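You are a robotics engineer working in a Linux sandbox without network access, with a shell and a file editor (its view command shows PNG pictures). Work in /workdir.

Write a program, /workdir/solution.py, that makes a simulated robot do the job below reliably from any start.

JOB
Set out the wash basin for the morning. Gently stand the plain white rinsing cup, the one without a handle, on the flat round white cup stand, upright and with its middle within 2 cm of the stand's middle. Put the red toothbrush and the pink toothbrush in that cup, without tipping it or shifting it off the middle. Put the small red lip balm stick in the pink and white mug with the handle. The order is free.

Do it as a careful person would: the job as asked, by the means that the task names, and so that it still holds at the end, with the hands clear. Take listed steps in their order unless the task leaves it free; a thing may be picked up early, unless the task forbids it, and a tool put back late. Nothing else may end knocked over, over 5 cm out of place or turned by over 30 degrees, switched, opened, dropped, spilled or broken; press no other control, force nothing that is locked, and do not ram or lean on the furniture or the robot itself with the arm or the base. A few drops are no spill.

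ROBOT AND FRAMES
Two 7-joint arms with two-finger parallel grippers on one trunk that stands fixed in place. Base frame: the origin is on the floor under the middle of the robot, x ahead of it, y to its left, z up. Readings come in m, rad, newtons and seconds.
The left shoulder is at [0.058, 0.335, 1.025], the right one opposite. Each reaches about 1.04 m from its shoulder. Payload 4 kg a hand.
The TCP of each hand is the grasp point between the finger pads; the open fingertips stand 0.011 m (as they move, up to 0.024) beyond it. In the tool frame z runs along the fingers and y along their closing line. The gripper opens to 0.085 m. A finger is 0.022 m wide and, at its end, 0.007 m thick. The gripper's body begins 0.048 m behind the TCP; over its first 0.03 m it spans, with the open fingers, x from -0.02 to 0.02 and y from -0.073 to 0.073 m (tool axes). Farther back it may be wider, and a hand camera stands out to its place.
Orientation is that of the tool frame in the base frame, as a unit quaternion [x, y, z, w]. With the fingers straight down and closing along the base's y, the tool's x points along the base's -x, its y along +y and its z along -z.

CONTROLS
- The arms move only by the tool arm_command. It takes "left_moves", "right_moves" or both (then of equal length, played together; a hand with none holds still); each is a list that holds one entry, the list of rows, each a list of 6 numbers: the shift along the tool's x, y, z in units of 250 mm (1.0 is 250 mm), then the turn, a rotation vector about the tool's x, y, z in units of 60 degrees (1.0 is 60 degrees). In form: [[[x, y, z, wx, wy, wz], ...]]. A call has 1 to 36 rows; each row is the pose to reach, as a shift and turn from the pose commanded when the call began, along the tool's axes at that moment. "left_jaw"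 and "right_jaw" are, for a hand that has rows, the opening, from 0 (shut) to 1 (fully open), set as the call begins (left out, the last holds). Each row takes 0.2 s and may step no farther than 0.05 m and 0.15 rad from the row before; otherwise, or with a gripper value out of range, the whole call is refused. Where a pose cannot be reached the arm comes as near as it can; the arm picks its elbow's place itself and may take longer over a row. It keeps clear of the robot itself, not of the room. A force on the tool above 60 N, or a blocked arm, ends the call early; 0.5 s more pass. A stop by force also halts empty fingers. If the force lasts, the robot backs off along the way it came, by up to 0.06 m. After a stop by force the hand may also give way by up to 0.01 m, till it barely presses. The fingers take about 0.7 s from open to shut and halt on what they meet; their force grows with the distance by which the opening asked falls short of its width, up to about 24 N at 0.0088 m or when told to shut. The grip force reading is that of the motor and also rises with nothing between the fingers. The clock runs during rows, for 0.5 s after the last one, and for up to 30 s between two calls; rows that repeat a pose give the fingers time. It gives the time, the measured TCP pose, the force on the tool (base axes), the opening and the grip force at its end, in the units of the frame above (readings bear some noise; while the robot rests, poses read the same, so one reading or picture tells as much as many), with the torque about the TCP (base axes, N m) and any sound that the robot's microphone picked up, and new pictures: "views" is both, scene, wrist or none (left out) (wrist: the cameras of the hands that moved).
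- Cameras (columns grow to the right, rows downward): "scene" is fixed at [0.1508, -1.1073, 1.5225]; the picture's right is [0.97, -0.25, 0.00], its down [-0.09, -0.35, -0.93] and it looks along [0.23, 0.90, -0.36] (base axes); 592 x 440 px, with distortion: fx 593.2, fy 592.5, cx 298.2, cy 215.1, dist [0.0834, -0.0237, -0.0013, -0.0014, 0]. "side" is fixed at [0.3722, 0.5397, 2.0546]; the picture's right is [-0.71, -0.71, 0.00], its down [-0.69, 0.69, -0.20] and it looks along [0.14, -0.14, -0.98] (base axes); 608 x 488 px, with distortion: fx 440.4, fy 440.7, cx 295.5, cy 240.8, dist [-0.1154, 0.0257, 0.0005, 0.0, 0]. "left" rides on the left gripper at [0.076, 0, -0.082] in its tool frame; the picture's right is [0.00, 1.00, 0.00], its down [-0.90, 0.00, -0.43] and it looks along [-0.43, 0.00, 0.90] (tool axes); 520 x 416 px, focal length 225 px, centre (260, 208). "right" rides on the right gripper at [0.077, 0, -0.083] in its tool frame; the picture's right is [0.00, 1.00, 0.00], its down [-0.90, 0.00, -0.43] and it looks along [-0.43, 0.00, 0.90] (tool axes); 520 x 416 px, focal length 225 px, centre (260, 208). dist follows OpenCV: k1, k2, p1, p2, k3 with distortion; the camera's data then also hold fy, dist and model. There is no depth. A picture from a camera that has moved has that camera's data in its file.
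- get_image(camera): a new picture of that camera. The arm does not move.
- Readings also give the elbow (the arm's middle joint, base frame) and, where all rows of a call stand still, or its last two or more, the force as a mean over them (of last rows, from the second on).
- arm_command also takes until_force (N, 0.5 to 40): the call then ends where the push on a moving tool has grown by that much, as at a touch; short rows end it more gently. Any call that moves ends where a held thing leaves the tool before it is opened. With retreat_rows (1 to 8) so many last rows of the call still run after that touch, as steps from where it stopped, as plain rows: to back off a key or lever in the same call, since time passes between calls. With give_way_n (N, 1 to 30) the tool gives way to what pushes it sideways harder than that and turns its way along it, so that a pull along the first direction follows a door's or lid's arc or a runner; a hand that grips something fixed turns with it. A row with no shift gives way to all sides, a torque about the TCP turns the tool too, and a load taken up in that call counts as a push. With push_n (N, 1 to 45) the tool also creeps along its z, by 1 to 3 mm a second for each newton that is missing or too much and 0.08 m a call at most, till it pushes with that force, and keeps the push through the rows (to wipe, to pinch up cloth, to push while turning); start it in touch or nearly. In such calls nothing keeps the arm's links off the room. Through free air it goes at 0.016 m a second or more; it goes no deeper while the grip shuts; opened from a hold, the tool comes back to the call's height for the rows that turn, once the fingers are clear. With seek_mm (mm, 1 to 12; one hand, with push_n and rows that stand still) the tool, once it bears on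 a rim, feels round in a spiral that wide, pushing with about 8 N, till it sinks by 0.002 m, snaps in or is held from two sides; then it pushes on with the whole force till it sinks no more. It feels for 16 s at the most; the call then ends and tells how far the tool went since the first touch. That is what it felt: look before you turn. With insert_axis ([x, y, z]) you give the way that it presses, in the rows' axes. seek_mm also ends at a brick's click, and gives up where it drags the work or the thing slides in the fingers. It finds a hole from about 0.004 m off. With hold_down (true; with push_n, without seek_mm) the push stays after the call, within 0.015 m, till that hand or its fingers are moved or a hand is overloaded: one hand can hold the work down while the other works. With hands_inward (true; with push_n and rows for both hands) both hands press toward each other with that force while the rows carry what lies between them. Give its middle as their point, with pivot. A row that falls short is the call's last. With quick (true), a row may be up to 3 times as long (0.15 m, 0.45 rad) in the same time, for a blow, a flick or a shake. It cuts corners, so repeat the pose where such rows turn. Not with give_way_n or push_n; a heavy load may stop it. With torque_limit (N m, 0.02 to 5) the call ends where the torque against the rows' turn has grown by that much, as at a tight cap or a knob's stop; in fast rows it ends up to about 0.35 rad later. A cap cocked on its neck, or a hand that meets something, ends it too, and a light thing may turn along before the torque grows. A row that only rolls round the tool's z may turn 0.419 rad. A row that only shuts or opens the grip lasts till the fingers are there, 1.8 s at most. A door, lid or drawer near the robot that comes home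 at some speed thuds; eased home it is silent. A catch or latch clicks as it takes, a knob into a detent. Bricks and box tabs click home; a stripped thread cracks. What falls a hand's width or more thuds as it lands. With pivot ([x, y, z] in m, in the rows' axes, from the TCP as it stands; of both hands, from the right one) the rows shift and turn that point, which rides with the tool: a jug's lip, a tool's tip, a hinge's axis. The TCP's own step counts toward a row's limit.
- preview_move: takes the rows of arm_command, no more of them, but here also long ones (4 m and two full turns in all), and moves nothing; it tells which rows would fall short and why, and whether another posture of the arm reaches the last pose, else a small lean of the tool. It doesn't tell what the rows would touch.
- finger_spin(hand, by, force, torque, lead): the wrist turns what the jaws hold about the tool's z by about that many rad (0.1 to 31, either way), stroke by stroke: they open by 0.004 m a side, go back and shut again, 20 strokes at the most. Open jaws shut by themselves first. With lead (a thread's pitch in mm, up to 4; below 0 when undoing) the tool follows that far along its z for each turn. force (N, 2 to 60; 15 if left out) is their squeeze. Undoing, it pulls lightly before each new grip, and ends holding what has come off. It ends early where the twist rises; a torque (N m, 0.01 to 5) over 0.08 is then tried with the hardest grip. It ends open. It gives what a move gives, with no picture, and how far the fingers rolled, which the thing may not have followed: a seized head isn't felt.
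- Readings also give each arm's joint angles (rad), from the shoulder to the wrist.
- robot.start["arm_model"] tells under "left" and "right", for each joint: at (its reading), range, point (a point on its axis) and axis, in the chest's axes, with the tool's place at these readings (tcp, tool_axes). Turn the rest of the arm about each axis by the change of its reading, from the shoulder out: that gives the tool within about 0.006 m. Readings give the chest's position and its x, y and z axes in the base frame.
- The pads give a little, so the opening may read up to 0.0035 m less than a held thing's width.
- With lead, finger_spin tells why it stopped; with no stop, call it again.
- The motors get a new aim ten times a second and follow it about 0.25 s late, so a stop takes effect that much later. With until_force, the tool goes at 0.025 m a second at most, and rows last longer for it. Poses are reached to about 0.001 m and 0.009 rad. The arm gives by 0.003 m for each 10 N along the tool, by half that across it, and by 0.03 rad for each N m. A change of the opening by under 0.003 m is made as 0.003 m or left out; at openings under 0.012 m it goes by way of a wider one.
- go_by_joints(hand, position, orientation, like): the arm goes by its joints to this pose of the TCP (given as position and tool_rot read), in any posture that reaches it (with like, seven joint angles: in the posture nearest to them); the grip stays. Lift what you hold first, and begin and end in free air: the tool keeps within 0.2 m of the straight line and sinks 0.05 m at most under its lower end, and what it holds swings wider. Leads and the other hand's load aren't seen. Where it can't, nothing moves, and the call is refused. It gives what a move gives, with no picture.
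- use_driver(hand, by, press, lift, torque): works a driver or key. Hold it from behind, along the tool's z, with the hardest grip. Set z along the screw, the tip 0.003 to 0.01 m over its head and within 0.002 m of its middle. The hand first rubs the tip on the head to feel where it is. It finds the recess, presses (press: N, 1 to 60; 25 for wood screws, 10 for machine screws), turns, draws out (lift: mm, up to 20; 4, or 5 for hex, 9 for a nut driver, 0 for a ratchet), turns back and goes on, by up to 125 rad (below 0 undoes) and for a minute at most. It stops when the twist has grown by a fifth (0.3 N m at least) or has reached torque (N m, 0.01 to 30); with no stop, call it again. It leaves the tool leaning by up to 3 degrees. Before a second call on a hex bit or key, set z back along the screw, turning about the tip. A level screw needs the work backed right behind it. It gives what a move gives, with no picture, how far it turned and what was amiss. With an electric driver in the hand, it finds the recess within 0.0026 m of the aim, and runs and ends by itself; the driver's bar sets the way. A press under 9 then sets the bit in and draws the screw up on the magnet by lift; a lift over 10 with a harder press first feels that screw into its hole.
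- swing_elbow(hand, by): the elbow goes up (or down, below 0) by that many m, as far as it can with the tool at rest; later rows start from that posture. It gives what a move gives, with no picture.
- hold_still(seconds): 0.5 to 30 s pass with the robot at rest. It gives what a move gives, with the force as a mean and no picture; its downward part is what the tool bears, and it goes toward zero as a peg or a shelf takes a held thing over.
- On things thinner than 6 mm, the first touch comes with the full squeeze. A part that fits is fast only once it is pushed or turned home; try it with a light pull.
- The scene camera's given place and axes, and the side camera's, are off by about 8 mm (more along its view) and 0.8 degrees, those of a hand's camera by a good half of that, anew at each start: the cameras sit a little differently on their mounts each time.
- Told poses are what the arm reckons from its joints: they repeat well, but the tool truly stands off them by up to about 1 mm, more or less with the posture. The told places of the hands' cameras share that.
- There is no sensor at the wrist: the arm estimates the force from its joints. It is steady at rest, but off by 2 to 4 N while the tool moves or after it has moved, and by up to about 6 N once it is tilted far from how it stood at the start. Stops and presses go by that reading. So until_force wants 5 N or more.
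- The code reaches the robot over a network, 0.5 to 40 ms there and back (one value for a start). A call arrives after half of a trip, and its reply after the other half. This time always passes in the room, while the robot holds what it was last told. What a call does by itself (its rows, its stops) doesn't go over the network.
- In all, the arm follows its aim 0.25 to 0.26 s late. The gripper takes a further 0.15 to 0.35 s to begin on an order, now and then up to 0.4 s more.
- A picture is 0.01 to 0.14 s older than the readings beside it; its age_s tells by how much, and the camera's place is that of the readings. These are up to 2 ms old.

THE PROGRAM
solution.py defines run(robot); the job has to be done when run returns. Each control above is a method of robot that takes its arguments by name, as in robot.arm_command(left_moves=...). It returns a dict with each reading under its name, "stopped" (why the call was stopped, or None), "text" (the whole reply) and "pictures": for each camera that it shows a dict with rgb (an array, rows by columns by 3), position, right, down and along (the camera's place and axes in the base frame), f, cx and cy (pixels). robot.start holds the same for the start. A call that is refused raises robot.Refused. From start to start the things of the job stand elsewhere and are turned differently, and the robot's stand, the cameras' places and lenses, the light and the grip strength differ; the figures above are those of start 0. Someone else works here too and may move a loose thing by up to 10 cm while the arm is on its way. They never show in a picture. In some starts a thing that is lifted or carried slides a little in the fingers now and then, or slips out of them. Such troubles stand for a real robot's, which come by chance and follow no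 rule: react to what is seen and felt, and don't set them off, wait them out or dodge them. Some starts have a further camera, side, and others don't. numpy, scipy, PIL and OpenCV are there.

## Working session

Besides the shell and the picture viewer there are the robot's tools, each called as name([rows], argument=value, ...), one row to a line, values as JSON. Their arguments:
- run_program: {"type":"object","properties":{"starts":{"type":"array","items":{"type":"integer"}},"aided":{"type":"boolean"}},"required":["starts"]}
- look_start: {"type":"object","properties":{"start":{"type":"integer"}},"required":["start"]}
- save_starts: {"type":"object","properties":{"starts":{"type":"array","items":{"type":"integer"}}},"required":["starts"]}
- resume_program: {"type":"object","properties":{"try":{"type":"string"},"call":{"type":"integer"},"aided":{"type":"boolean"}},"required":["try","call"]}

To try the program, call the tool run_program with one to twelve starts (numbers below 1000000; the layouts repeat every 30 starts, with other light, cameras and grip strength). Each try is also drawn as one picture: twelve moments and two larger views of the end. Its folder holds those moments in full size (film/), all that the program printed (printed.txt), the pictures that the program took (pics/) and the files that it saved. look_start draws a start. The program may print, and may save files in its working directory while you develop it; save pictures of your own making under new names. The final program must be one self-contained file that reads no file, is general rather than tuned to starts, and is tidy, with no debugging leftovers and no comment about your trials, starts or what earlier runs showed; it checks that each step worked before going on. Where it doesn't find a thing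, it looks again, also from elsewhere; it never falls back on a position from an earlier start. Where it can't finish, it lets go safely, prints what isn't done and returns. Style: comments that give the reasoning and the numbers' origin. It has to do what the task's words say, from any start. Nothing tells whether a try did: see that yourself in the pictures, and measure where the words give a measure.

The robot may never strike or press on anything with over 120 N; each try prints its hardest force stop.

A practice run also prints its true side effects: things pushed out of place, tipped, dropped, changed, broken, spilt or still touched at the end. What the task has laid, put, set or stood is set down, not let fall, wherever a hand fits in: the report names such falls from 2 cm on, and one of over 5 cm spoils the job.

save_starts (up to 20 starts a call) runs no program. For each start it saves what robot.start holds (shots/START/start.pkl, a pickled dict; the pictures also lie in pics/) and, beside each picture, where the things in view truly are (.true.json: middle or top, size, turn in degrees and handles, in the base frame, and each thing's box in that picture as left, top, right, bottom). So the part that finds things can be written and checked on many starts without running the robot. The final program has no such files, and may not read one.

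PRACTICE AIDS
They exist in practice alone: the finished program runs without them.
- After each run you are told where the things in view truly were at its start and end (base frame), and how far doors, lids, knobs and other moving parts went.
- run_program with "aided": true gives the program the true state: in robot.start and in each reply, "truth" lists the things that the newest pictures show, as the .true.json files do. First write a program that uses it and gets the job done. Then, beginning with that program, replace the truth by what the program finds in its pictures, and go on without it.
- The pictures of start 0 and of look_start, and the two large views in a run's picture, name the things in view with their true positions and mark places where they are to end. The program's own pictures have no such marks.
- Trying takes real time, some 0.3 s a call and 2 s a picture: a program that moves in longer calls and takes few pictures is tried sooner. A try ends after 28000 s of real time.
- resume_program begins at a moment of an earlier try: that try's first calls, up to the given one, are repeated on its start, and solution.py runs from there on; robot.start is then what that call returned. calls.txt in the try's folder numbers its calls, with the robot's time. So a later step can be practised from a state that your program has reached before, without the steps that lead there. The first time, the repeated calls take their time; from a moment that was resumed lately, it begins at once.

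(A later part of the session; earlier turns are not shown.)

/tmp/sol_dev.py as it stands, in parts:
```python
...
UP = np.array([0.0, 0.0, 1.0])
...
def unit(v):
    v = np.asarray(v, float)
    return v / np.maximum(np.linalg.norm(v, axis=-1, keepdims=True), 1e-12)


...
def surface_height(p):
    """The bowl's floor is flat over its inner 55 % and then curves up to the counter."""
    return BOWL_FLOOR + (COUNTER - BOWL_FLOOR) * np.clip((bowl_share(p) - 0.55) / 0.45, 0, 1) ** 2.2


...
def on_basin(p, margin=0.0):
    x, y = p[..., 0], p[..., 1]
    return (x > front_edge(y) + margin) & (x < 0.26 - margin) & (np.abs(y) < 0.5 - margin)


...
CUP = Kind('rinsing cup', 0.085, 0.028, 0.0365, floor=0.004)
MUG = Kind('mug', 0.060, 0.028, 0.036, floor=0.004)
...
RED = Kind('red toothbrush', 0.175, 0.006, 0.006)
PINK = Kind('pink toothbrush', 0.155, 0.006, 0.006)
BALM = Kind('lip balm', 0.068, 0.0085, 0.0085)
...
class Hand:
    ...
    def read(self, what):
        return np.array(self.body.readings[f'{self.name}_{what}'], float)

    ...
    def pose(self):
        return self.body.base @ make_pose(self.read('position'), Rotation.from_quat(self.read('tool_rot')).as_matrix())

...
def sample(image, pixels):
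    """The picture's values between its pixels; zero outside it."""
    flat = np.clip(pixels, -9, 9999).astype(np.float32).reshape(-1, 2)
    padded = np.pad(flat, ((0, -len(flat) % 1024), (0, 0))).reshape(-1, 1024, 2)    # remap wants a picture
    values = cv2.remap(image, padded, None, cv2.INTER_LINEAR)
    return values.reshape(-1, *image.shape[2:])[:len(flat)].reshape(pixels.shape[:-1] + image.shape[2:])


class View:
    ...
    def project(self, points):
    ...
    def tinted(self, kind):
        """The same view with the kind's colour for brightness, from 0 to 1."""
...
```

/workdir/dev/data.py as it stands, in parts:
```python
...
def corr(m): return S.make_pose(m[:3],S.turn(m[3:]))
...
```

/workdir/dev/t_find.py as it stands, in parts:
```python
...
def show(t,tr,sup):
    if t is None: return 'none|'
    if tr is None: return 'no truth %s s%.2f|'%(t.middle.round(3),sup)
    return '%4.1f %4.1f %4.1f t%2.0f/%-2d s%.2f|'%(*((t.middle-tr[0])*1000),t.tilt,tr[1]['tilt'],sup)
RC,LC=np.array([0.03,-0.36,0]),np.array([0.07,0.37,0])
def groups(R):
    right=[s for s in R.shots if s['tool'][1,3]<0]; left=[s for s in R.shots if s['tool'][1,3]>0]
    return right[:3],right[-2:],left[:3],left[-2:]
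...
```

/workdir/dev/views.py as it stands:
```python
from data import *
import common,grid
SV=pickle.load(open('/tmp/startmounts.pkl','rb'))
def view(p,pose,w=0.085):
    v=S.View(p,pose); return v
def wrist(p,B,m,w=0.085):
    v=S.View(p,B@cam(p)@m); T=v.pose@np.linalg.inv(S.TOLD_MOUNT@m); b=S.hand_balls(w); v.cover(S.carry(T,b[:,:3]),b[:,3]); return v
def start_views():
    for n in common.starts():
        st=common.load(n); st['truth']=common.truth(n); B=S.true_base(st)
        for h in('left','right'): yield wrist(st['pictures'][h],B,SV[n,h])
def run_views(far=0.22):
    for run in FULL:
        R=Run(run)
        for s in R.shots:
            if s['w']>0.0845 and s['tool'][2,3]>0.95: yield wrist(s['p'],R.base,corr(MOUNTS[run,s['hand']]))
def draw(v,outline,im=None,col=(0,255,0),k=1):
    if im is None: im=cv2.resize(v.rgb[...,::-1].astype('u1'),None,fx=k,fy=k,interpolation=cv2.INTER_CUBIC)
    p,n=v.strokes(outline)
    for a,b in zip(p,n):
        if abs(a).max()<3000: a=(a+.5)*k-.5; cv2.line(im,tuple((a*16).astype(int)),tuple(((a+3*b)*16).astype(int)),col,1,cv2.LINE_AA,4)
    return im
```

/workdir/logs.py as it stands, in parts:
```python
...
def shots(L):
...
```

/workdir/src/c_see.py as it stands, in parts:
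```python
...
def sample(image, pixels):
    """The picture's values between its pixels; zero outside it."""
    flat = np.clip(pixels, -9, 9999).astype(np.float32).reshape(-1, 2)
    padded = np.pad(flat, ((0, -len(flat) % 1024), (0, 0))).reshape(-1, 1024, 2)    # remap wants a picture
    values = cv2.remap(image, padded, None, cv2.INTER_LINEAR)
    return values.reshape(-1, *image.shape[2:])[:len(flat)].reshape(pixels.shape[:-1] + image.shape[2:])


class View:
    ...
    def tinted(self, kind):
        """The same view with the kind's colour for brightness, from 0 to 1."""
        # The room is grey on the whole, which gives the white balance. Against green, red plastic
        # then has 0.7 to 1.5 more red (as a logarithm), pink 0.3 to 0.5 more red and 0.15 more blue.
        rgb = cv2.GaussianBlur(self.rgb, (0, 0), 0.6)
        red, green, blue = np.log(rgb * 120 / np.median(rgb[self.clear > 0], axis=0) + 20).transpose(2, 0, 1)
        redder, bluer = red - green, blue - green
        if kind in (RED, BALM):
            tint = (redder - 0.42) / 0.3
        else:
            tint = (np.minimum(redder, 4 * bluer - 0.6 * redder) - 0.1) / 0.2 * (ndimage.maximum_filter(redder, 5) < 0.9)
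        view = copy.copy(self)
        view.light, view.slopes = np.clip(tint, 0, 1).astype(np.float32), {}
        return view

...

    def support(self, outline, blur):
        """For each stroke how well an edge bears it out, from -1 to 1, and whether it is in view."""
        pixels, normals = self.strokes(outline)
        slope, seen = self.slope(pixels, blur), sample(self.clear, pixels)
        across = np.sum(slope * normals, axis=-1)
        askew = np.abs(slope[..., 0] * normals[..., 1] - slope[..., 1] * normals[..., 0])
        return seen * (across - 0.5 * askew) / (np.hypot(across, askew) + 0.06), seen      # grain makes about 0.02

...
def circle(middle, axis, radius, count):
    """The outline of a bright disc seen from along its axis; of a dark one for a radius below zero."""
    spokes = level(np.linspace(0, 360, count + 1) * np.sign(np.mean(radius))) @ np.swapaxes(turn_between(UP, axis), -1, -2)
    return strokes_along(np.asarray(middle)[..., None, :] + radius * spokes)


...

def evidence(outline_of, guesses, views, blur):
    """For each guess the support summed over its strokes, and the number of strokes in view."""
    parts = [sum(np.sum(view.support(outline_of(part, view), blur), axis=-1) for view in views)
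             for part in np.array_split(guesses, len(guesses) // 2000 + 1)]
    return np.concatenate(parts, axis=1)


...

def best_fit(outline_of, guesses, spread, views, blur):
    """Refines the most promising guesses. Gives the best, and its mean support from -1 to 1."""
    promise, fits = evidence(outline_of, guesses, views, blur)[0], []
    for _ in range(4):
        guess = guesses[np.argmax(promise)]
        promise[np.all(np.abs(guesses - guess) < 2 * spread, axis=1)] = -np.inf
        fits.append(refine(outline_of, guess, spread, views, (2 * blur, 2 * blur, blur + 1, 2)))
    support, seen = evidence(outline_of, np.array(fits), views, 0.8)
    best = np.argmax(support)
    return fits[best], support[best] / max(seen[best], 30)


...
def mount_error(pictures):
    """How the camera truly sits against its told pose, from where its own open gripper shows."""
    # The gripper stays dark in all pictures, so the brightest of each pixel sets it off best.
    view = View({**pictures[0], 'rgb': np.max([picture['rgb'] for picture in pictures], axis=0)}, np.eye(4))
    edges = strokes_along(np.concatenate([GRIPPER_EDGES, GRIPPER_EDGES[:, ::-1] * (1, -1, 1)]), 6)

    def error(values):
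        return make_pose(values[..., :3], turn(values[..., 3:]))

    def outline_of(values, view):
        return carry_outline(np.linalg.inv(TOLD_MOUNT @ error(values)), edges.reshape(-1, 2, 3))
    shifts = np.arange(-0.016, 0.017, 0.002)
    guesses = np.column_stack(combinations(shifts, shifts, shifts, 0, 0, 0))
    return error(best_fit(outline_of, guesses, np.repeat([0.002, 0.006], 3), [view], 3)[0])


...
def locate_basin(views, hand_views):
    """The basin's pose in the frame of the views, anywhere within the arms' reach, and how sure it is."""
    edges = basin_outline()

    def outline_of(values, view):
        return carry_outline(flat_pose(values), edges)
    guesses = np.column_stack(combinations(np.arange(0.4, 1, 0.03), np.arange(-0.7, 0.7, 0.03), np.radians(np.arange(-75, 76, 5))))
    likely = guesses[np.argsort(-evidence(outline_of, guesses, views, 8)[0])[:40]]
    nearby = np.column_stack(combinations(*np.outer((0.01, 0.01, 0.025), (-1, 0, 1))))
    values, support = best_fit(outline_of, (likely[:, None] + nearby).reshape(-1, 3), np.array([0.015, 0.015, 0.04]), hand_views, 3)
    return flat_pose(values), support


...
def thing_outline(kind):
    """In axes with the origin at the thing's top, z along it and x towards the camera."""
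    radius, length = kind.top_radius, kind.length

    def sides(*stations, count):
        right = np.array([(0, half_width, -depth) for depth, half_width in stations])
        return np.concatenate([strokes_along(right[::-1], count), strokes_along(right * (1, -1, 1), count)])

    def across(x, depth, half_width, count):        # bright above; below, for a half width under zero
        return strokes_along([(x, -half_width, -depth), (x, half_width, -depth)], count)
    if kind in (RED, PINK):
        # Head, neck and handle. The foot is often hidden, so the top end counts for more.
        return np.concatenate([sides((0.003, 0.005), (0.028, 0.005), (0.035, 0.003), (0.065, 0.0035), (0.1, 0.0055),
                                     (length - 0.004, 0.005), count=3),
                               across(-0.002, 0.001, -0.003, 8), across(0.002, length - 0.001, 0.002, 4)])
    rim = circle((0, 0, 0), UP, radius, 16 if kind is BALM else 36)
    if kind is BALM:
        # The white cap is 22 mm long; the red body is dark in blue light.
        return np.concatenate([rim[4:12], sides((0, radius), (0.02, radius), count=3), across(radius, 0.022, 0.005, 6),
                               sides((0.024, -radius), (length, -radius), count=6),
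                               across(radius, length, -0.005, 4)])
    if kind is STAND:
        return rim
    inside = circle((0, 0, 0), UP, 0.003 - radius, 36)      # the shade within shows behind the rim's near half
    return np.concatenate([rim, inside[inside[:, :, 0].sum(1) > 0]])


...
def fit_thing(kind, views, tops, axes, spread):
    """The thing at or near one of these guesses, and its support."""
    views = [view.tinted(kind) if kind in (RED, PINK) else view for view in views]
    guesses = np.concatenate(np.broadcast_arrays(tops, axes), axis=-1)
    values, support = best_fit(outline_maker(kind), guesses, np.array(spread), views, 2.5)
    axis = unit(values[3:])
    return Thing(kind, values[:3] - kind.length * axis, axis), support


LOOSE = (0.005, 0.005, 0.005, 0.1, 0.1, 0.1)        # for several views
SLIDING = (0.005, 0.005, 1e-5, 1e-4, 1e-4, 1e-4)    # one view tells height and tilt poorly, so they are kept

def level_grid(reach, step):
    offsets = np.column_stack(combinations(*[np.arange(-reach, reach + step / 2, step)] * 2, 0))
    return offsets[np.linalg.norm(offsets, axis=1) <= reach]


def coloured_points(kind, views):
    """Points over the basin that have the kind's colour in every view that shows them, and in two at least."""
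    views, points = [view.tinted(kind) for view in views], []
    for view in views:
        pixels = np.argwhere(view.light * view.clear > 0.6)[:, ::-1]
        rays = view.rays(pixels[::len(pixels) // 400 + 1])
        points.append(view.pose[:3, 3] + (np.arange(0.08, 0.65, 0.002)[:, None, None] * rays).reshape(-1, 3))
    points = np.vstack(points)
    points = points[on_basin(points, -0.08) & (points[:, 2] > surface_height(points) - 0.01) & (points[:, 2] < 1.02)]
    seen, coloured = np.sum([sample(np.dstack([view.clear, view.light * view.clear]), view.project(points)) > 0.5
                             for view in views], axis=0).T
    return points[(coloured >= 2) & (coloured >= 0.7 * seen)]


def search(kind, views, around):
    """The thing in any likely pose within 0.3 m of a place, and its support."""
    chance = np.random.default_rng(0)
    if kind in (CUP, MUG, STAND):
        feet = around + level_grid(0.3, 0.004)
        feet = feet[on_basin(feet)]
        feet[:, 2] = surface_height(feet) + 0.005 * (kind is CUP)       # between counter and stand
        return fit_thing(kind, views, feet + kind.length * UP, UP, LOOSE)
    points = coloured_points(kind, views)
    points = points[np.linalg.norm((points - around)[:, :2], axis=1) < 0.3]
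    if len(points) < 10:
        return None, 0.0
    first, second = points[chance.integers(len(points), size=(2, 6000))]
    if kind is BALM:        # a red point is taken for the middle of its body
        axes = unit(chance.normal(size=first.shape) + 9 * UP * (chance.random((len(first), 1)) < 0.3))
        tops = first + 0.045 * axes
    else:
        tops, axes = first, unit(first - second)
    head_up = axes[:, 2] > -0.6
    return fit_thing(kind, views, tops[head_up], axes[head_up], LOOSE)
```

View /workdir/v/a.png

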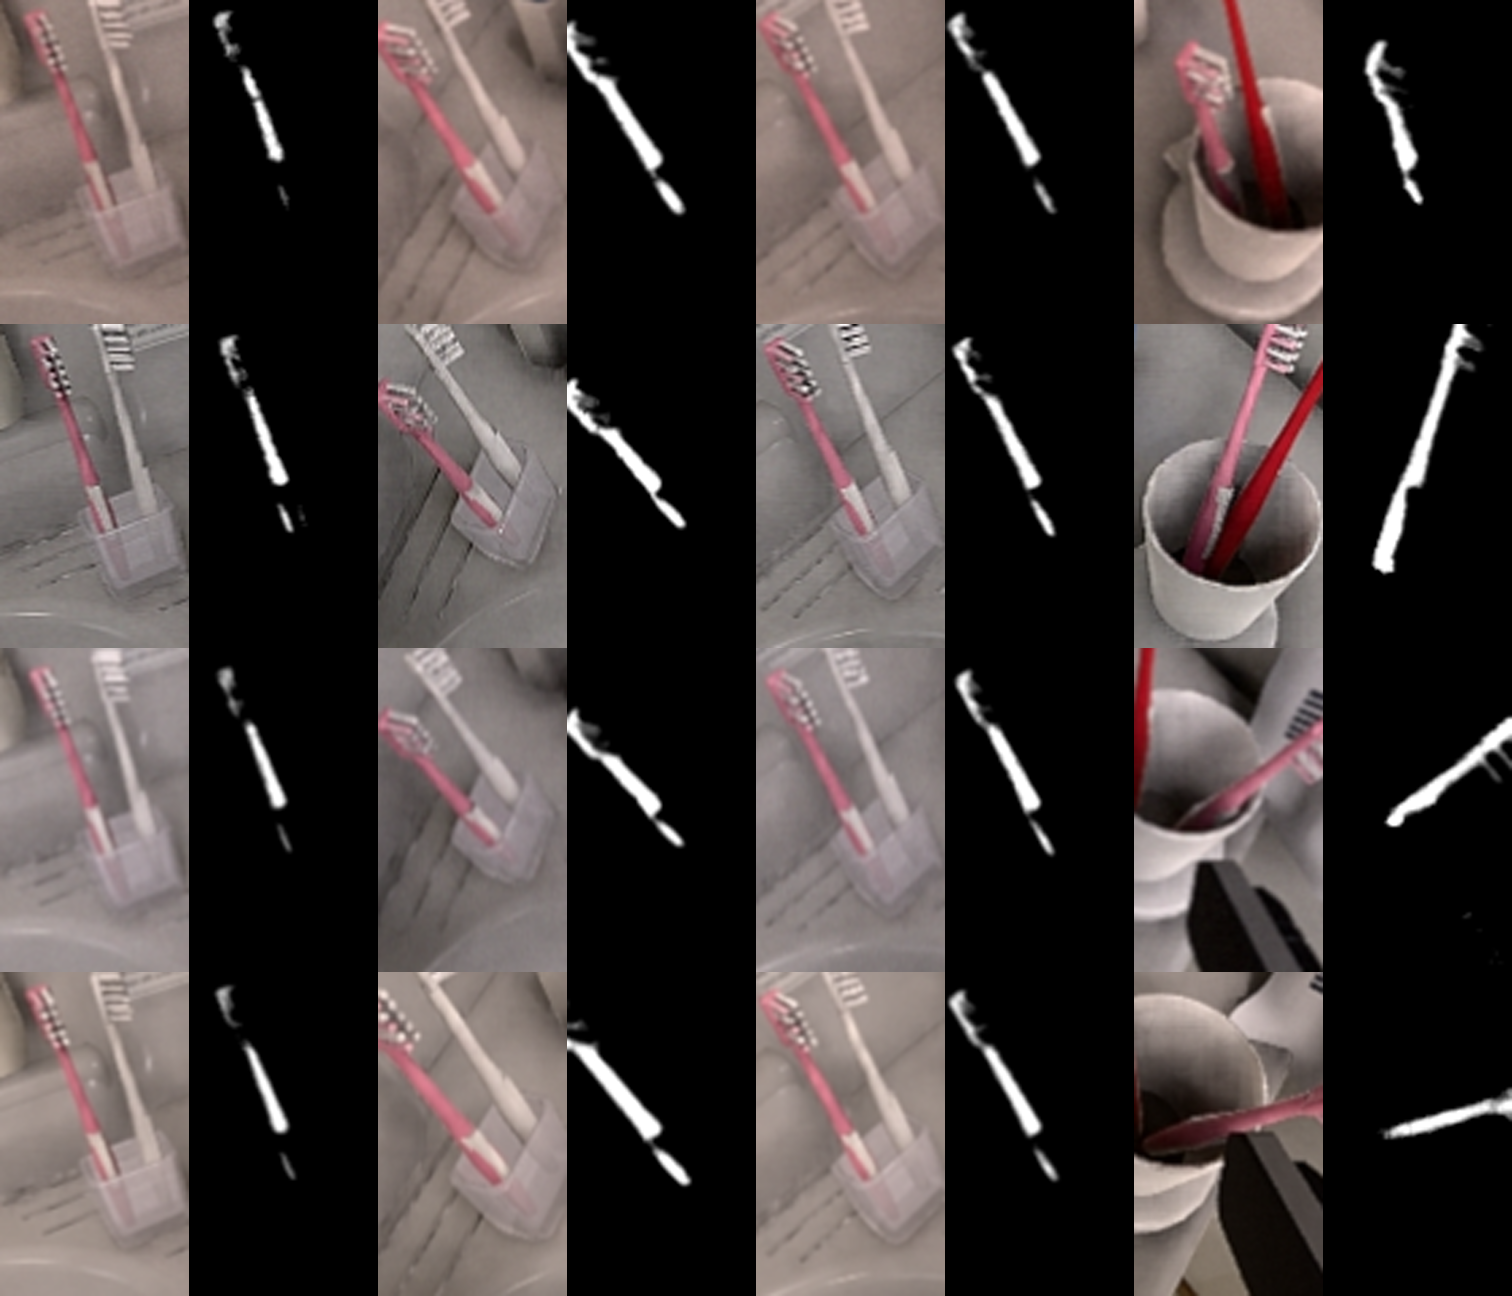

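```bash
cd /workdir && python3 - <<'E'
s=open('src/c_see.py').read()
a=s.index("        # Head, neck and handle."); b=s.index("    rim = circle((0, 0, 0), UP, radius, 16")
s=s[:a]+'''        # Head, neck and the handle's end, but not the white thumb rest between them.
        # The foot is often hidden, so the top end counts for more.
        return np.concatenate([sides((0.003, 0.005), (0.028, 0.005), count=2), sides((0.037, 0.003), (0.083, 0.005), count=9),
                               sides((length - 0.025, 0.0055), (length - 0.004, 0.005), count=2),
                               across(-0.002, 0.001, -0.003, 8), across(0.002, length - 0.001, 0.002, 4)])
'''+s[b:]
s=s.replace("- 0.1) / 0.2 *","- 0.08) / 0.28 *")
open('src/c_see.py','w').write(s)
E
python3 dev/t_find.py '[(0,RED),(0,PINK),(1,RED),(1,PINK)]'; python3 dev/t_find.py '[(0,CUP),(1,CUP),(2,MUG),(2,BALM),(3,BALM)]'
```

```text
10  1.3  5.8 -1.6 t 3/0  s0.60|  2.0  1.3  1.9 t 0/0  s0.57|  4.5 -1.0 -3.3 t26/31 s0.55|  6.5 -0.9 -7.9 t15/11 s0.45| 2
t3  5.9 -3.0  4.4 t 9/0  s0.58| 10.7 -3.6  6.9 t11/0  s0.61|  2.3 -5.1  1.0 t20/31 s0.67|  5.5 -3.6  2.7 t 8/11 s0.63| 2
t4 -6.2  7.7 -0.0 t 9/0  s0.59|  2.5 -1.1  4.9 t 3/0  s0.60|  0.8  0.0  3.5 t11/14 s0.67| -11.3 -31.6 13.7 t33/11 s0.40| 2
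32  3.2  0.3  2.4 t 4/0  s0.69| 10.4 -2.6  2.3 t 7/0  s0.65|  1.4 -3.3  0.4 t17/24 s0.75|  8.6 -7.5 -1.3 t14/28 s0.65| 2
36  5.6 -3.7  1.5 t 6/0  s0.61|  9.9 -2.7  4.7 t 8/0  s0.64| -0.2  0.7  0.8 t11/12 s0.65|  1.0 -2.7  1.4 t 7/7  s0.48| 2
37  2.7 -0.2  2.2 t 5/0  s0.68|  9.4 -2.8  1.8 t 7/0  s0.66|  0.7 -0.4 -0.4 t31/31 s0.65|  1.1 -7.1  3.5 t 2/12 s0.57| 2
38  7.2 -0.5  1.8 t 5/0  s0.61| 11.0 -0.9  4.4 t 7/0  s0.65|  3.0  1.4  1.3 t11/14 s0.74|  3.4 -2.6 -3.2 t12/11 s0.46| 2
39  6.0 -1.9  1.2 t 6/0  s0.60| 10.6 -2.8  5.0 t 8/0  s0.64|  0.3  1.9  1.1 t10/12 s0.71|  2.1  0.7 -1.1 t13/12 s0.49| 1
41  4.0 -1.1  2.8 t 8/0  s0.62|  9.2 -1.2  7.0 t12/0  s0.61|  0.0  3.2 -0.5 t31/31 s0.65|  5.4 -0.4  4.3 t15/11 s0.52| 1
44  5.3  0.7  1.9 t 6/0  s0.68| 12.4 -1.5  2.2 t 7/0  s0.62| -0.1 -1.4 -1.7 t27/31 s0.68|  4.1  0.9 -16.5 t 6/12 s0.52| 1
50  6.5 -2.9  1.8 t 8/0  s0.62| 13.7 -4.0  4.1 t11/0  s0.62|  3.1  0.1 -0.7 t17/18 s0.58| -4.6 -17.5 -5.2 t11/13 s0.54| 1
10 -1.7  2.2  1.1 t 1/0  s0.64| -128.6 155.6 -7.5 t 0/0  s0.06| -0.2  1.0 -0.8 t 2/0  s0.82|  4.3 -0.1 -6.8 t 2/0  s0.71|  0.7 -1.7 -2.5 t 4/0  s0.40| 2Traceback (most recent call last):
  File "/workdir/dev/t_find.py", line 19, in <module>
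    sv=g[gi]; vs=[V(s) for s in sv]; t,sup=S.search(k,vs,RC if gi<2 else LC); o.append(show(t,sv[-1]['things'].get(k),sup))
                                           ~~~~~~~~^^^^^^^^^^^^^^^^^^^^^^^^^
  File "/tmp/sol_dev.py", line 847, in search
    points = coloured_points(kind, views)
  File "/tmp/sol_dev.py", line 834, in coloured_points
    seen, coloured = np.sum([sample(np.dstack([view.clear, view.light * view.clear]), view.project(points)) > 0.5
                             ~~~~~~^^^^^^^^^^^^^^^^^^^^^^^^^^^^^^^^^^^^^^^^^^^^^^^^^^^^^^^^^^^^^^^^^^^^^^^^
  File "/tmp/sol_dev.py", line 557, in sample
    values = cv2.remap(image, padded, None, cv2.INTER_LINEAR)
cv2.error: OpenCV(4.12.0) /io/opencv/modules/imgproc/src/imgwarp.cpp:1703: error: (-215:Assertion failed) !_map1.empty() in function 'remap'
```

```bash
cd /workdir && cat > /tmp/a.py <<'E'
import sys; sys.path.insert(0,'/workdir/dev')
from t_find import *
np.set_printoptions(precision=1)
zs=np.arange(0.825,0.98,0.01)
for k,c in((S.RED,(0.0805,-0.3555)),(S.PINK,(0.141,-0.285))):
    rows=[[] for z in zs]
    for run in FULL:
        R=Run(run)
        for s in R.shots[:13]+([] if k is S.RED else R.shots[20:24]):
            if s['w']<0.03: continue
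            v=wrist(s['p'],R.base,corr(MOUNTS[run,s['hand']]),s['w']).tinted(k)
            for j,z in enumerate(zs):
                P=np.r_[c,z]; side=S.unit(np.cross(S.UP,P-v.pose[:3,3])); o=np.arange(-0.016,0.0161,0.0005); u=v.project(P+o[:,None]*side)
                t=S.sample(v.light,u)
                if S.sample(v.clear,u).min()>0.9 and t.sum()>4 and abs(np.arctan2(P[2]-v.pose[2,3],np.linalg.norm((P-v.pose[:3,3])[:2])))<1.0: rows[j].append((*side[:2],(t@o)/t.sum()*1000,t.sum()/2))
    for z,r in zip(zs,rows):
        if len(r)>10:
            r=np.array(r); x=np.linalg.lstsq(r[:,:2],r[:,2],rcond=None)[0]; print(k.name,'%.3f'%z,len(r),x,'res %.1f width %.1f'%(np.std(r[:,:2]@x-r[:,2]),np.median(r[:,3])))
E
python3 /tmp/a.py
```

```text
red toothbrush 0.825 82 [-2.5  4.2] res 1.2 width 9.2
red toothbrush 0.835 92 [-1.5  3.6] res 1.1 width 9.9
red toothbrush 0.845 91 [-1.4  3.7] res 1.1 width 9.7
red toothbrush 0.855 92 [-1.3  3.5] res 1.1 width 10.5
red toothbrush 0.865 93 [-1.2  3.6] res 1.1 width 9.6
red toothbrush 0.875 94 [-1.5  4.3] res 1.1 width 7.5
red toothbrush 0.885 94 [-1.   3.8] res 1.1 width 7.3
red toothbrush 0.895 97 [-1.3  3.7] res 1.0 width 6.5
red toothbrush 0.905 88 [-1.2  3.6] res 1.0 width 5.5
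red toothbrush 0.915 86 [-1.2  3.6] res 1.0 width 5.0
red toothbrush 0.925 79 [-1.2  3.6] res 1.0 width 4.6
red toothbrush 0.935 73 [-1.1  3.5] res 1.0 width 4.3
red toothbrush 0.945 67 [-1.4  3.1] res 1.1 width 5.5
red toothbrush 0.955 59 [-0.2  2.4] res 1.1 width 7.5
red toothbrush 0.965 56 [-0.2  2.4] res 1.1 width 7.6
pink toothbrush 0.845 58 [8.7 0.5] res 1.7 width 2.9
pink toothbrush 0.855 65 [9.1 0.6] res 1.8 width 3.2
pink toothbrush 0.865 16 [6.3 1.9] res 1.3 width 2.4
pink toothbrush 0.875 48 [4.1 0.2] res 1.4 width 4.3
pink toothbrush 0.885 90 [3.2 0. ] res 1.1 width 7.0
pink toothbrush 0.895 87 [ 3.3 -0.1] res 1.1 width 6.0
pink toothbrush 0.905 86 [ 3.3 -0.1] res 1.1 width 5.3
pink toothbrush 0.915 84 [ 3.3 -0. ] res 1.1 width 4.8
pink toothbrush 0.925 81 [2.6 0.3] res 1.1 width 4.5
pink toothbrush 0.935 54 [1.5 3.7] res 1.1 width 3.1
pink toothbrush 0.945 57 [1.  3.7] res 1.2 width 3.0
pink toothbrush 0.955 62 [2.3 1. ] res 1.3 width 3.5
```

```bash
cd /workdir && python3 - <<'E'
s=open('src/c_see.py').read()
s=s.replace("< 2 * spread, axis=1)]","< spread, axis=1)]").replace("LOOSE = (0.005, 0.005, 0.005, 0.1, 0.1, 0.1) ","LOOSE = (0.015, 0.015, 0.015, 0.4, 0.4, 0.4) ").replace("SLIDING = (0.005, 0.005,","SLIDING = (0.012, 0.012,")
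s=s.replace("np.repeat([0.002, 0.006], 3)","np.repeat([0.004, 0.006], 3)").replace("np.array([0.015, 0.015, 0.04])","np.array([0.025, 0.025, 0.06])")
s=s.replace("((0, -len(flat) % 1024), (0, 0))","((0, 1024 - len(flat) % 1024), (0, 0))")
open('src/c_see.py','w').write(s)
E
python3 dev/t_find.py '[(0,RED),(0,PINK),(1,RED),(1,PINK)]'; sed -i 's/sides((0.003, 0.005), (0.028, 0.005), count=2), //' src/c_see.py;  python3 dev/t_find.py '[(0,RED),(0,PINK),(1,RED),(1,PINK)]'
```

```text
10  5.5 -1.0  2.8 t 9/0  s0.60|  9.8 -1.8  7.6 t13/0  s0.55|  8.9 -3.6 -3.6 t22/31 s0.46|  7.3 -0.3 -0.1 t13/11 s0.41| 2
t3  5.7 -2.8  4.8 t 9/0  s0.58| 10.1 -3.2  8.1 t12/0  s0.60| -3.2  0.6  2.9 t30/31 s0.58|  5.2 -3.1  3.5 t 8/11 s0.64| 1
t4  4.8 -3.2  6.4 t 9/0  s0.58|  9.5 -3.9  9.6 t13/0  s0.60|  2.4 -5.4  7.2 t 9/14 s0.62| -6.0 -30.7 -19.7 t25/11 s0.46| 1
32  3.1  0.4  2.4 t 4/0  s0.69| 10.3 -2.5  2.5 t 7/0  s0.64|  1.4 -3.0  0.5 t17/24 s0.75|  8.0 -6.5 -0.2 t14/28 s0.67| 1
36  5.6 -3.7  1.4 t 6/0  s0.61|  9.4 -2.4  5.2 t 8/0  s0.63| -0.1  0.7  0.7 t11/12 s0.65|  0.9 -6.1 -1.1 t18/7  s0.53| 1
37  2.7 -0.2  2.1 t 5/0  s0.68|  8.9 -2.6  2.0 t 7/0  s0.66| -0.6  5.0  2.0 t35/31 s0.62|  1.0 -6.0  4.6 t 2/12 s0.59| 1
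38  7.4 -0.8  1.5 t 5/0  s0.60| 10.1 -0.5  5.1 t 8/0  s0.64|  3.1  1.0  1.0 t11/14 s0.74|  0.1 -12.3 -0.0 t23/11 s0.42| 2
39  5.9 -1.8  1.1 t 5/0  s0.60| 10.5 -2.6  5.3 t 8/0  s0.63|  0.4  1.6  0.4 t10/12 s0.71| -3.0 -15.8  4.1 t12/12 s0.50| 2
41  4.0 -1.2  2.5 t 7/0  s0.62|  8.6 -0.9  7.3 t12/0  s0.61| -1.7  7.3  1.1 t37/31 s0.61|  5.2 -0.4  4.1 t15/11 s0.52| 2
44  4.9  0.7  1.9 t 6/0  s0.67| 12.0 -1.5  2.6 t 7/0  s0.61| -2.1  8.9  5.1 t40/31 s0.66|  3.8  1.3 -15.9 t 6/12 s0.52| 2
50  6.4 -2.8  1.8 t 8/0  s0.62| 13.6 -4.1  3.9 t11/0  s0.63|  3.3 -0.6 -1.7 t17/18 s0.57| -4.4 -15.4 -1.4 t12/13 s0.55| 2
10  5.1 -0.9  3.0 t 9/0  s0.59|  0.3  2.7 -0.6 t 5/0  s0.56|  7.1 -0.7 -3.5 t22/31 s0.52|  7.0  1.2  2.5 t14/11 s0.51| 2
t3  5.6 -2.8  4.8 t 9/0  s0.57|  9.5 -2.8  8.8 t13/0  s0.60|  2.7 -7.5 -1.7 t22/31 s0.54|  5.8 -3.9  2.3 t 8/11 s0.64| 2
t4  4.9 -3.3  6.3 t 9/0  s0.57|  7.8 -2.8  8.3 t10/0  s0.61|  2.3 -4.8  7.8 t 9/14 s0.61| -5.5 -28.9 -16.5 t26/11 s0.55| 2
32  2.5  0.1  2.1 t 4/0  s0.66| 10.7 -2.7  2.1 t 7/0  s0.66|  1.2 -2.4  1.0 t17/24 s0.73|  7.7 -5.8  0.7 t14/28 s0.71| 2
36  5.7 -3.7  1.4 t 6/0  s0.58|  8.5 -1.7  6.3 t 8/0  s0.63|  0.0  1.1  0.9 t10/12 s0.61|  0.8 -5.3  0.8 t18/7  s0.51| 1
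37  3.0 -0.7  1.6 t 5/0  s0.64|  9.0 -2.5  2.2 t 7/0  s0.68| -0.3  1.1  0.8 t32/31 s0.64|  1.0 -6.2  4.3 t 2/12 s0.64| 1
38  7.6 -1.0  1.6 t 6/0  s0.57| 10.2 -0.6  5.0 t 8/0  s0.65|  3.0  1.4  1.3 t11/14 s0.73|  0.1 -11.3  0.2 t24/11 s0.48| 2
39  6.2 -1.8  1.2 t 6/0  s0.57| 10.9 -2.9  4.9 t 8/0  s0.65|  0.3  1.9  0.7 t10/12 s0.70| -2.7 -12.0  7.1 t13/12 s0.51| 1
41  3.7 -0.9  2.6 t 7/0  s0.62|  1.6  2.5 -2.8 t 5/0  s0.58| -2.5  8.0  2.0 t38/31 s0.59|  5.3 -0.3  4.6 t15/11 s0.56| 1
44  5.3  0.6  1.8 t 6/0  s0.65| 12.1 -1.2  3.0 t 7/0  s0.64|  2.9 -6.0 -2.4 t20/31 s0.65|  5.5  1.3 -0.8 t10/12 s0.58| 1
50  6.2 -2.7  1.9 t 8/0  s0.60| 12.7 -3.2  5.5 t12/0  s0.57| -7.5  9.3 -6.9 t28/18 s0.53| -4.2 -14.0 -0.2 t12/13 s0.58| 1
```

```bash
cd /workdir && python3 - <<'E'
s=open('src/c_see.py').read()
a=s.index("        # Head, neck and the handle's end"); b=s.index("    rim = circle((0, 0, 0), UP, radius, 16")
s=s[:a]+'''        # The top end and the neck: bristles and thumb rest are white, and the foot is mostly hidden.
        return np.concatenate([across(-0.002, 0.001, -0.003, 5), sides((0.035, 0.0022), (0.09, 0.004), count=12)])
'''+s[b:]
open('src/c_see.py','w').write(s)
E
python3 dev/t_find.py '[(0,RED),(0,PINK),(1,RED),(1,PINK)]'; sed -i 's/(0.09, 0.004), count=12/(0.11, 0.0048), count=14/' src/c_see.py;  python3 dev/t_find.py '[(0,RED),(0,PINK),(1,RED),(1,PINK)]'
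```

```text
10 -1.2  6.3 -1.0 t 2/0  s0.88|  2.8  1.7  1.8 t 1/0  s0.72| -1.0  5.6 -0.5 t30/31 s0.84|  1.7  3.1 -2.5 t11/11 s0.72| 1
t3 -1.5  4.6 -0.1 t 3/0  s0.87|  3.3  0.0  4.0 t 2/0  s0.77| -2.0  2.6  3.6 t32/31 s0.91|  3.5 -1.1  2.5 t 9/11 s0.76| 1
t4 -2.2  3.7  1.9 t 2/0  s0.87|  3.0 -0.9  4.8 t 3/0  s0.75| -0.2  2.8  4.1 t12/14 s0.85|  0.6 -3.0  6.3 t13/11 s0.66| 1
32  0.1  3.5  1.4 t 1/0  s0.87|  5.4 -0.1  1.6 t 2/0  s0.77| -0.1  2.2  2.2 t22/24 s0.92|  4.2 -0.0  0.3 t24/28 s0.81| 1
36 -1.3  3.9 -0.3 t 3/0  s0.88|  4.2  0.2  3.1 t 1/0  s0.72| -1.4  5.0 -0.1 t12/12 s0.86|  2.7 -0.5  0.1 t 8/7  s0.76| 1
37 -0.4  2.5  1.1 t 2/0  s0.87|  3.8 -0.1  1.6 t 2/0  s0.78|  0.2  1.2  0.6 t32/31 s0.87|  1.6 -2.1  2.3 t 9/12 s0.76| 1
38  0.8  6.1 -0.4 t 2/0  s0.88|  4.7  2.1  4.2 t 2/0  s0.75|  2.5  2.7  2.0 t12/14 s0.87|  3.9 -1.1 -0.5 t11/11 s0.72| 1
39  0.3  4.3  0.3 t 1/0  s0.88|  4.8  0.6  3.2 t 1/0  s0.74| -0.4  4.5  0.6 t11/12 s0.88|  2.7  1.3  2.6 t12/12 s0.69| 1
41 -1.5  4.1 -0.9 t 1/0  s0.86|  4.1  1.3  1.2 t 2/0  s0.79| -0.5  4.0  0.0 t32/31 s0.85|  0.8  2.6 -1.9 t11/11 s0.74| 1
44  0.7  5.1  0.3 t 1/0  s0.88|  4.6  2.2  1.5 t 1/0  s0.71| -0.7  3.0  0.5 t32/31 s0.90|  2.7  4.5 -3.3 t12/12 s0.77| 1
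50 -0.4  4.0 -1.3 t 2/0  s0.89|  5.6 -0.9  0.8 t 1/0  s0.76| -1.2  4.3 -2.3 t19/18 s0.89| -3.2 -3.4 16.8 t15/13 s0.72| 1
10 -1.0  5.7 -1.1 t 1/0  s0.87|  2.2  2.3  1.4 t 2/0  s0.63| -0.6  5.4 -0.9 t30/31 s0.77|  1.8  2.8 -2.0 t12/11 s0.61| 1
t3 -0.8  3.4  0.8 t 1/0  s0.87|  2.7  0.7  3.7 t 2/0  s0.62| -1.5  1.8  3.4 t29/31 s0.91|  3.3 -0.6  1.9 t10/11 s0.69| 1
t4 -1.7  3.0  2.0 t 1/0  s0.87|  2.3 -0.2  4.3 t 1/0  s0.65| -0.3  3.4  3.8 t13/14 s0.86| -8.7 -34.0 -14.4 t31/11 s0.41| 2
32 -0.1  3.8  0.9 t 0/0  s0.87|  4.5  0.6  1.3 t 1/0  s0.64| -0.1  2.1  1.9 t23/24 s0.91|  3.8  1.2  0.3 t27/28 s0.82| 2
36 -1.0  3.0 -0.2 t 2/0  s0.87|  2.9  1.3  2.5 t 2/0  s0.65| -0.9  4.0  0.6 t11/12 s0.87|  1.8 -1.8  3.4 t 8/7  s0.73| 1
37 -0.9  3.1  0.5 t 1/0  s0.87|  4.1  0.1  1.6 t 2/0  s0.66| -0.2  2.1  0.8 t33/31 s0.87|  1.8  0.8 -0.3 t18/12 s0.76| 1
38  1.3  5.1  0.7 t 1/0  s0.87|  4.3  2.7  3.7 t 1/0  s0.64|  2.3  4.0  1.4 t13/14 s0.88|  4.6 -6.9 -11.6 t15/11 s0.63| 1
39  0.3  4.0  0.4 t 1/0  s0.87|  5.3  0.5  3.2 t 2/0  s0.63| -0.4  4.7  0.9 t11/12 s0.88|  2.8 -1.0 -0.0 t13/12 s0.72| 1
41 -1.2  3.8 -0.8 t 0/0  s0.86|  3.9  1.6  0.9 t 2/0  s0.66| -0.8  4.5  0.2 t33/31 s0.81|  1.0  2.4 -1.0 t11/11 s0.65| 2
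44  0.3  5.5 -0.0 t 1/0  s0.88|  3.8  2.9  2.2 t 2/0  s0.64| -0.4  2.3  0.1 t32/31 s0.91|  3.3  3.8 -1.5 t11/12 s0.79| 2
50 -0.1  3.4 -1.2 t 1/0  s0.88|  4.9 -0.1 -0.3 t 2/0  s0.64| -1.1  4.1 -1.5 t19/18 s0.90| -0.5 -7.1 -4.9 t11/13 s0.79| 1
```

```bash
cd /workdir && sed -i 's/(0.11, 0.0048), count=14/(0.09, 0.004), count=12/' src/c_see.py; python3 dev/t_find.py '[(0,CUP),(1,CUP),(2,MUG),(2,BALM),(3,BALM)]'
```

```text
10 -1.6  1.8  0.5 t 1/0  s0.65| 21.8 234.6 -155.2 t13/0  s0.03| -0.2  1.0 -0.9 t 2/0  s0.81|  2.0 -0.4 -3.4 t 3/0  s0.70| -3.3  0.2  0.9 t 5/0  s0.48| 2
t3 -1.1  1.2  4.2 t 1/0  s0.64| 77.2 -68.4 -14.2 t 4/0  s0.05| -1.4 -1.5  2.8 t 5/0  s0.70| -0.6  0.2  3.6 t 4/0  s0.70| none| 2
t4 -2.7  0.6  6.0 t 2/0  s0.70| 361.2 -5.1 -10.0 t 3/0  s0.02| -0.9  0.4  6.1 t 2/0  s0.76|  0.9 -0.8  6.1 t 4/0  s0.75|  0.7 -3.0  8.0 t 4/0  s0.37| 2
32 -0.0  0.2  0.4 t 2/0  s0.81| 12.7 246.0 -156.6 t10/0  s0.17| -3.2 -0.4 -0.4 t 3/0  s0.82|  0.1  0.7 -0.9 t 1/0  s0.71| none| 2
36 -0.5 -2.1  1.8 t 3/0  s0.73| 58.4 244.4 -155.0 t22/0  s0.03|  2.1  0.2 -0.2 t 2/0  s0.76| none|  0.3  1.7 -0.8 t 4/0  s0.45| 2
37 -2.1  0.8  1.3 t 1/0  s0.76| 373.3 -9.6 -23.4 t 3/0  s0.03| -3.1 -1.5  1.0 t 2/0  s0.84| none| none| 2
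38  2.0  1.4  3.0 t 2/0  s0.66|  1.9  0.6  3.6 t 3/0  s0.61|  1.3  3.4  2.1 t 2/0  s0.71|  2.1  2.3  1.8 t 4/0  s0.69| none| 2
39 -0.4 -0.4  1.4 t 2/0  s0.64| -0.7  0.1  2.0 t 2/0  s0.50| -0.5  1.3  2.6 t 3/0  s0.71| none| none| 2
41 -1.2  0.9 -0.1 t 2/0  s0.77| 52.3 251.3 -154.2 t 6/0  s0.08|  0.5 -1.0  1.1 t 1/0  s0.68| none| -1.4  0.3  1.2 t 5/0  s0.44| 2
44  0.9  1.9 -1.1 t 2/0  s0.78| 317.3 179.3 -7.5 t 4/0  s0.05| -0.8  2.1  1.1 t 2/0  s0.83| -0.3  2.5 -2.1 t 1/0  s0.75| -3.9  1.9 -2.0 t 5/0  s0.54| 2
50  0.1 -1.0  0.6 t 2/0  s0.77| 369.5 -35.6 -10.7 t 4/0  s0.07|  1.3  0.5 -0.5 t 2/0  s0.75| -3.1 -0.7  0.7 t 8/0  s0.49|  2.0  1.0 -7.2 t11/0  s0.57| 2
```

```bash
cd /workdir && python3 - <<'E'
s=open('src/c_see.py').read()
s=s.replace('''    def support(self, outline, blur):
        """For each stroke how well an edge bears it out, from -1 to 1, and whether it is in view."""''','''    def support(self, outline, blur, either_way=False):
        """For each stroke how well an edge bears it out, from -1 to 1, and whether it is in view."""''')
s=s.replace("return seen * (across - 0.5 * askew) /","return seen * ((np.abs(across) - askew) if either_way else (across - 0.5 * askew)) /")
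s=s.replace("def evidence(outline_of, guesses, views, blur):","def evidence(outline_of, guesses, views, blur, either_way=False):").replace("outline_of(part, view), blur)","outline_of(part, view), blur, either_way)")
s=s.replace("def best_fit(outline_of, guesses, spread, views, blur):","def best_fit(outline_of, guesses, spread, views, blur, either_way=False):").replace("evidence(outline_of, guesses, views, blur)[0], []","evidence(outline_of, guesses, views, blur, either_way)[0], []")
s=s.replace("np.array(spread), views, 2.5)","np.array(spread), views, 2, either_way=kind in (CUP, MUG))")
a=s.index("def search(")
s=s[:a]+'''def search(kind, views, around):
    """The thing in any likely pose within 0.3 m of a place, and its support."""
    tops, axes = np.zeros((2, 0, 3))
    if kind not in (RED, PINK):
        tops = around + level_grid(0.3, 0.004)
        tops = tops[on_basin(tops)]
        tops[:, 2] = surface_height(tops) + kind.length + 0.006 * (kind is CUP)     # between counter and stand
        axes = np.tile(UP, (len(tops), 1))
    points = coloured_points(kind, views, around) if kind in (RED, PINK, BALM) else []
    if len(points) > 10:
        chance = np.random.default_rng(0)
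        first, second = points[chance.integers(len(points), size=(2, 5000))]
        along = unit(chance.normal(size=first.shape) if kind is BALM else first - second)
        ends = first + 0.04 * along * (kind is BALM)        # the balm is red only below its cap
        head_up = along[:, 2] > -0.6
        tops, axes = np.vstack([tops, ends[head_up]]), np.vstack([axes, along[head_up]])
    return fit_thing(kind, views, tops, axes, LOOSE) if len(tops) else (None, 0.0)
'''
s=s.replace("def coloured_points(kind, views):","def coloured_points(kind, views, around):").replace("    seen, coloured = np.sum(","    points = points[np.linalg.norm((points - around)[:, :2], axis=1) < 0.3]\n    seen, coloured = np.sum(")
open('src/c_see.py','w').write(s)
E
python3 dev/t_find.py '[(0,CUP),(1,CUP),(2,MUG),(2,BALM),(3,BALM)]'; cat > /tmp/a.py <<'E'
import sys; sys.path.insert(0,'/workdir/dev')
from t_find import *
for run in FULL[1:3]:
    R=Run(run); g=groups(R); print(R.start['chest position'],R.start['chest axes'])
    for gi,k in ((0,S.CUP),(0,S.STAND),(2,S.MUG)):
        t,sup=S.search(k,[wrist(s['p'],R.base,corr(MOUNTS[run,s['hand']])) for s in g[gi]],RC if gi<2 else LC); print(show(t,g[gi][-1]['things'][k],sup))
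E
python3 /tmp/a.py
```

```text
10 -1.6  1.8  0.5 t 1/0  s0.65| -1.9  1.1  0.8 t 2/0  s0.57| -0.1  1.0 -0.9 t 2/0  s0.82|  3.3 -0.2 -5.1 t 3/0  s0.70| -3.0  0.4  0.1 t 5/0  s0.46| 4
t3 -1.2  1.3  4.3 t 1/0  s0.64| -1.9 -0.5  3.3 t 1/0  s0.34| -1.9 -2.4  2.8 t 5/0  s0.72| -2.4  0.4  2.8 t 3/0  s0.72| 227.0 -101.1 -24.1 t 5/0  s0.26| 3
t4 -2.6  0.5  5.9 t 2/0  s0.70| -1.0 -0.1  5.8 t 2/0  s0.67| -1.1  0.4  6.2 t 2/0  s0.76|  1.3 -0.7  5.7 t 4/0  s0.74|  1.0 -3.1  8.0 t 4/0  s0.39| 3
32 -0.0  0.3  0.5 t 2/0  s0.80| -0.7  0.6  1.5 t 2/0  s0.63| -3.1 -0.8 -0.5 t 3/0  s0.83|  0.1  0.7 -0.9 t 1/0  s0.72| 266.8 -35.6 -22.5 t 7/0  s0.32| 3
36 -0.5 -2.2  1.8 t 3/0  s0.73| -1.2 -0.2  2.6 t 2/0  s0.56|  2.2  0.2 -0.2 t 2/0  s0.76|  0.8  1.2 -1.5 t 2/0  s0.32|  0.8 -1.2  1.6 t 3/0  s0.54| 3
37 -2.1  0.8  1.4 t 1/0  s0.76| -2.0 -0.1  1.6 t 2/0  s0.72| -3.2 -1.4  1.1 t 2/0  s0.84| -1.8 -1.4  0.9 t 2/0  s0.30| 21.6  7.3 -12.8 t 5/0  s0.28| 3
38  2.0  1.4  3.0 t 2/0  s0.65|  1.9  0.2  3.3 t 3/0  s0.61|  2.2  3.5  1.7 t 4/0  s0.71|  2.1  2.4  1.7 t 3/0  s0.69| 127.1 -111.3 -21.0 t 4/0  s0.18| 3
39 -0.3 -0.5  1.3 t 2/0  s0.63| -0.5  0.2  1.9 t 2/0  s0.52| -0.5  1.2  2.8 t 3/0  s0.71| -1.2  1.4  0.9 t 0/0  s0.44| -1.3  0.7 -4.3 t 7/0  s0.51| 2
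41 -1.3  1.0  0.0 t 1/0  s0.77| -2.8  1.6  1.2 t 2/0  s0.63|  0.4 -1.1  1.2 t 0/0  s0.68|  0.6  0.0  0.9 t 2/0  s0.27| -0.1 -3.6  1.8 t 6/0  s0.54| 3
44  0.9  1.9 -1.1 t 2/0  s0.78| -0.4  1.6 -0.4 t 2/0  s0.50| -0.6  2.3  0.8 t 3/0  s0.83| -0.1  2.5 -2.4 t 1/0  s0.75| -4.1  1.5 -0.8 t 5/0  s0.56| 3
50  0.1 -1.0  0.5 t 2/0  s0.77| -0.3 -1.1  1.1 t 3/0  s0.47|  1.2  0.5 -0.5 t 2/0  s0.75|  0.5 -0.6  3.1 t 5/0  s0.59|  2.5  1.1 -8.1 t12/0  s0.57| 3
[0.0001, -0.0001, 1.0248] [[1.0, 0.0, 0.0], [0.0, 1.0, 0.0], [0.0, 0.0, 1.0]]
-1.6  1.1  2.4 t 1/0  s0.63|
-2.4  1.2 -0.2 t 5/0  s0.83|
-0.7 -1.2  1.1 t 1/0  s0.69|
[-0.0, 0.0, 1.0246] [[1.0, 0.0, 0.0], [0.0, 1.0, 0.0], [0.0, 0.0, 1.0]]
-2.1  0.8  3.1 t 2/0  s0.69|
-2.3  2.3  1.1 t 4/0  s0.78|
-1.0  2.0  3.3 t 3/0  s0.80|
```

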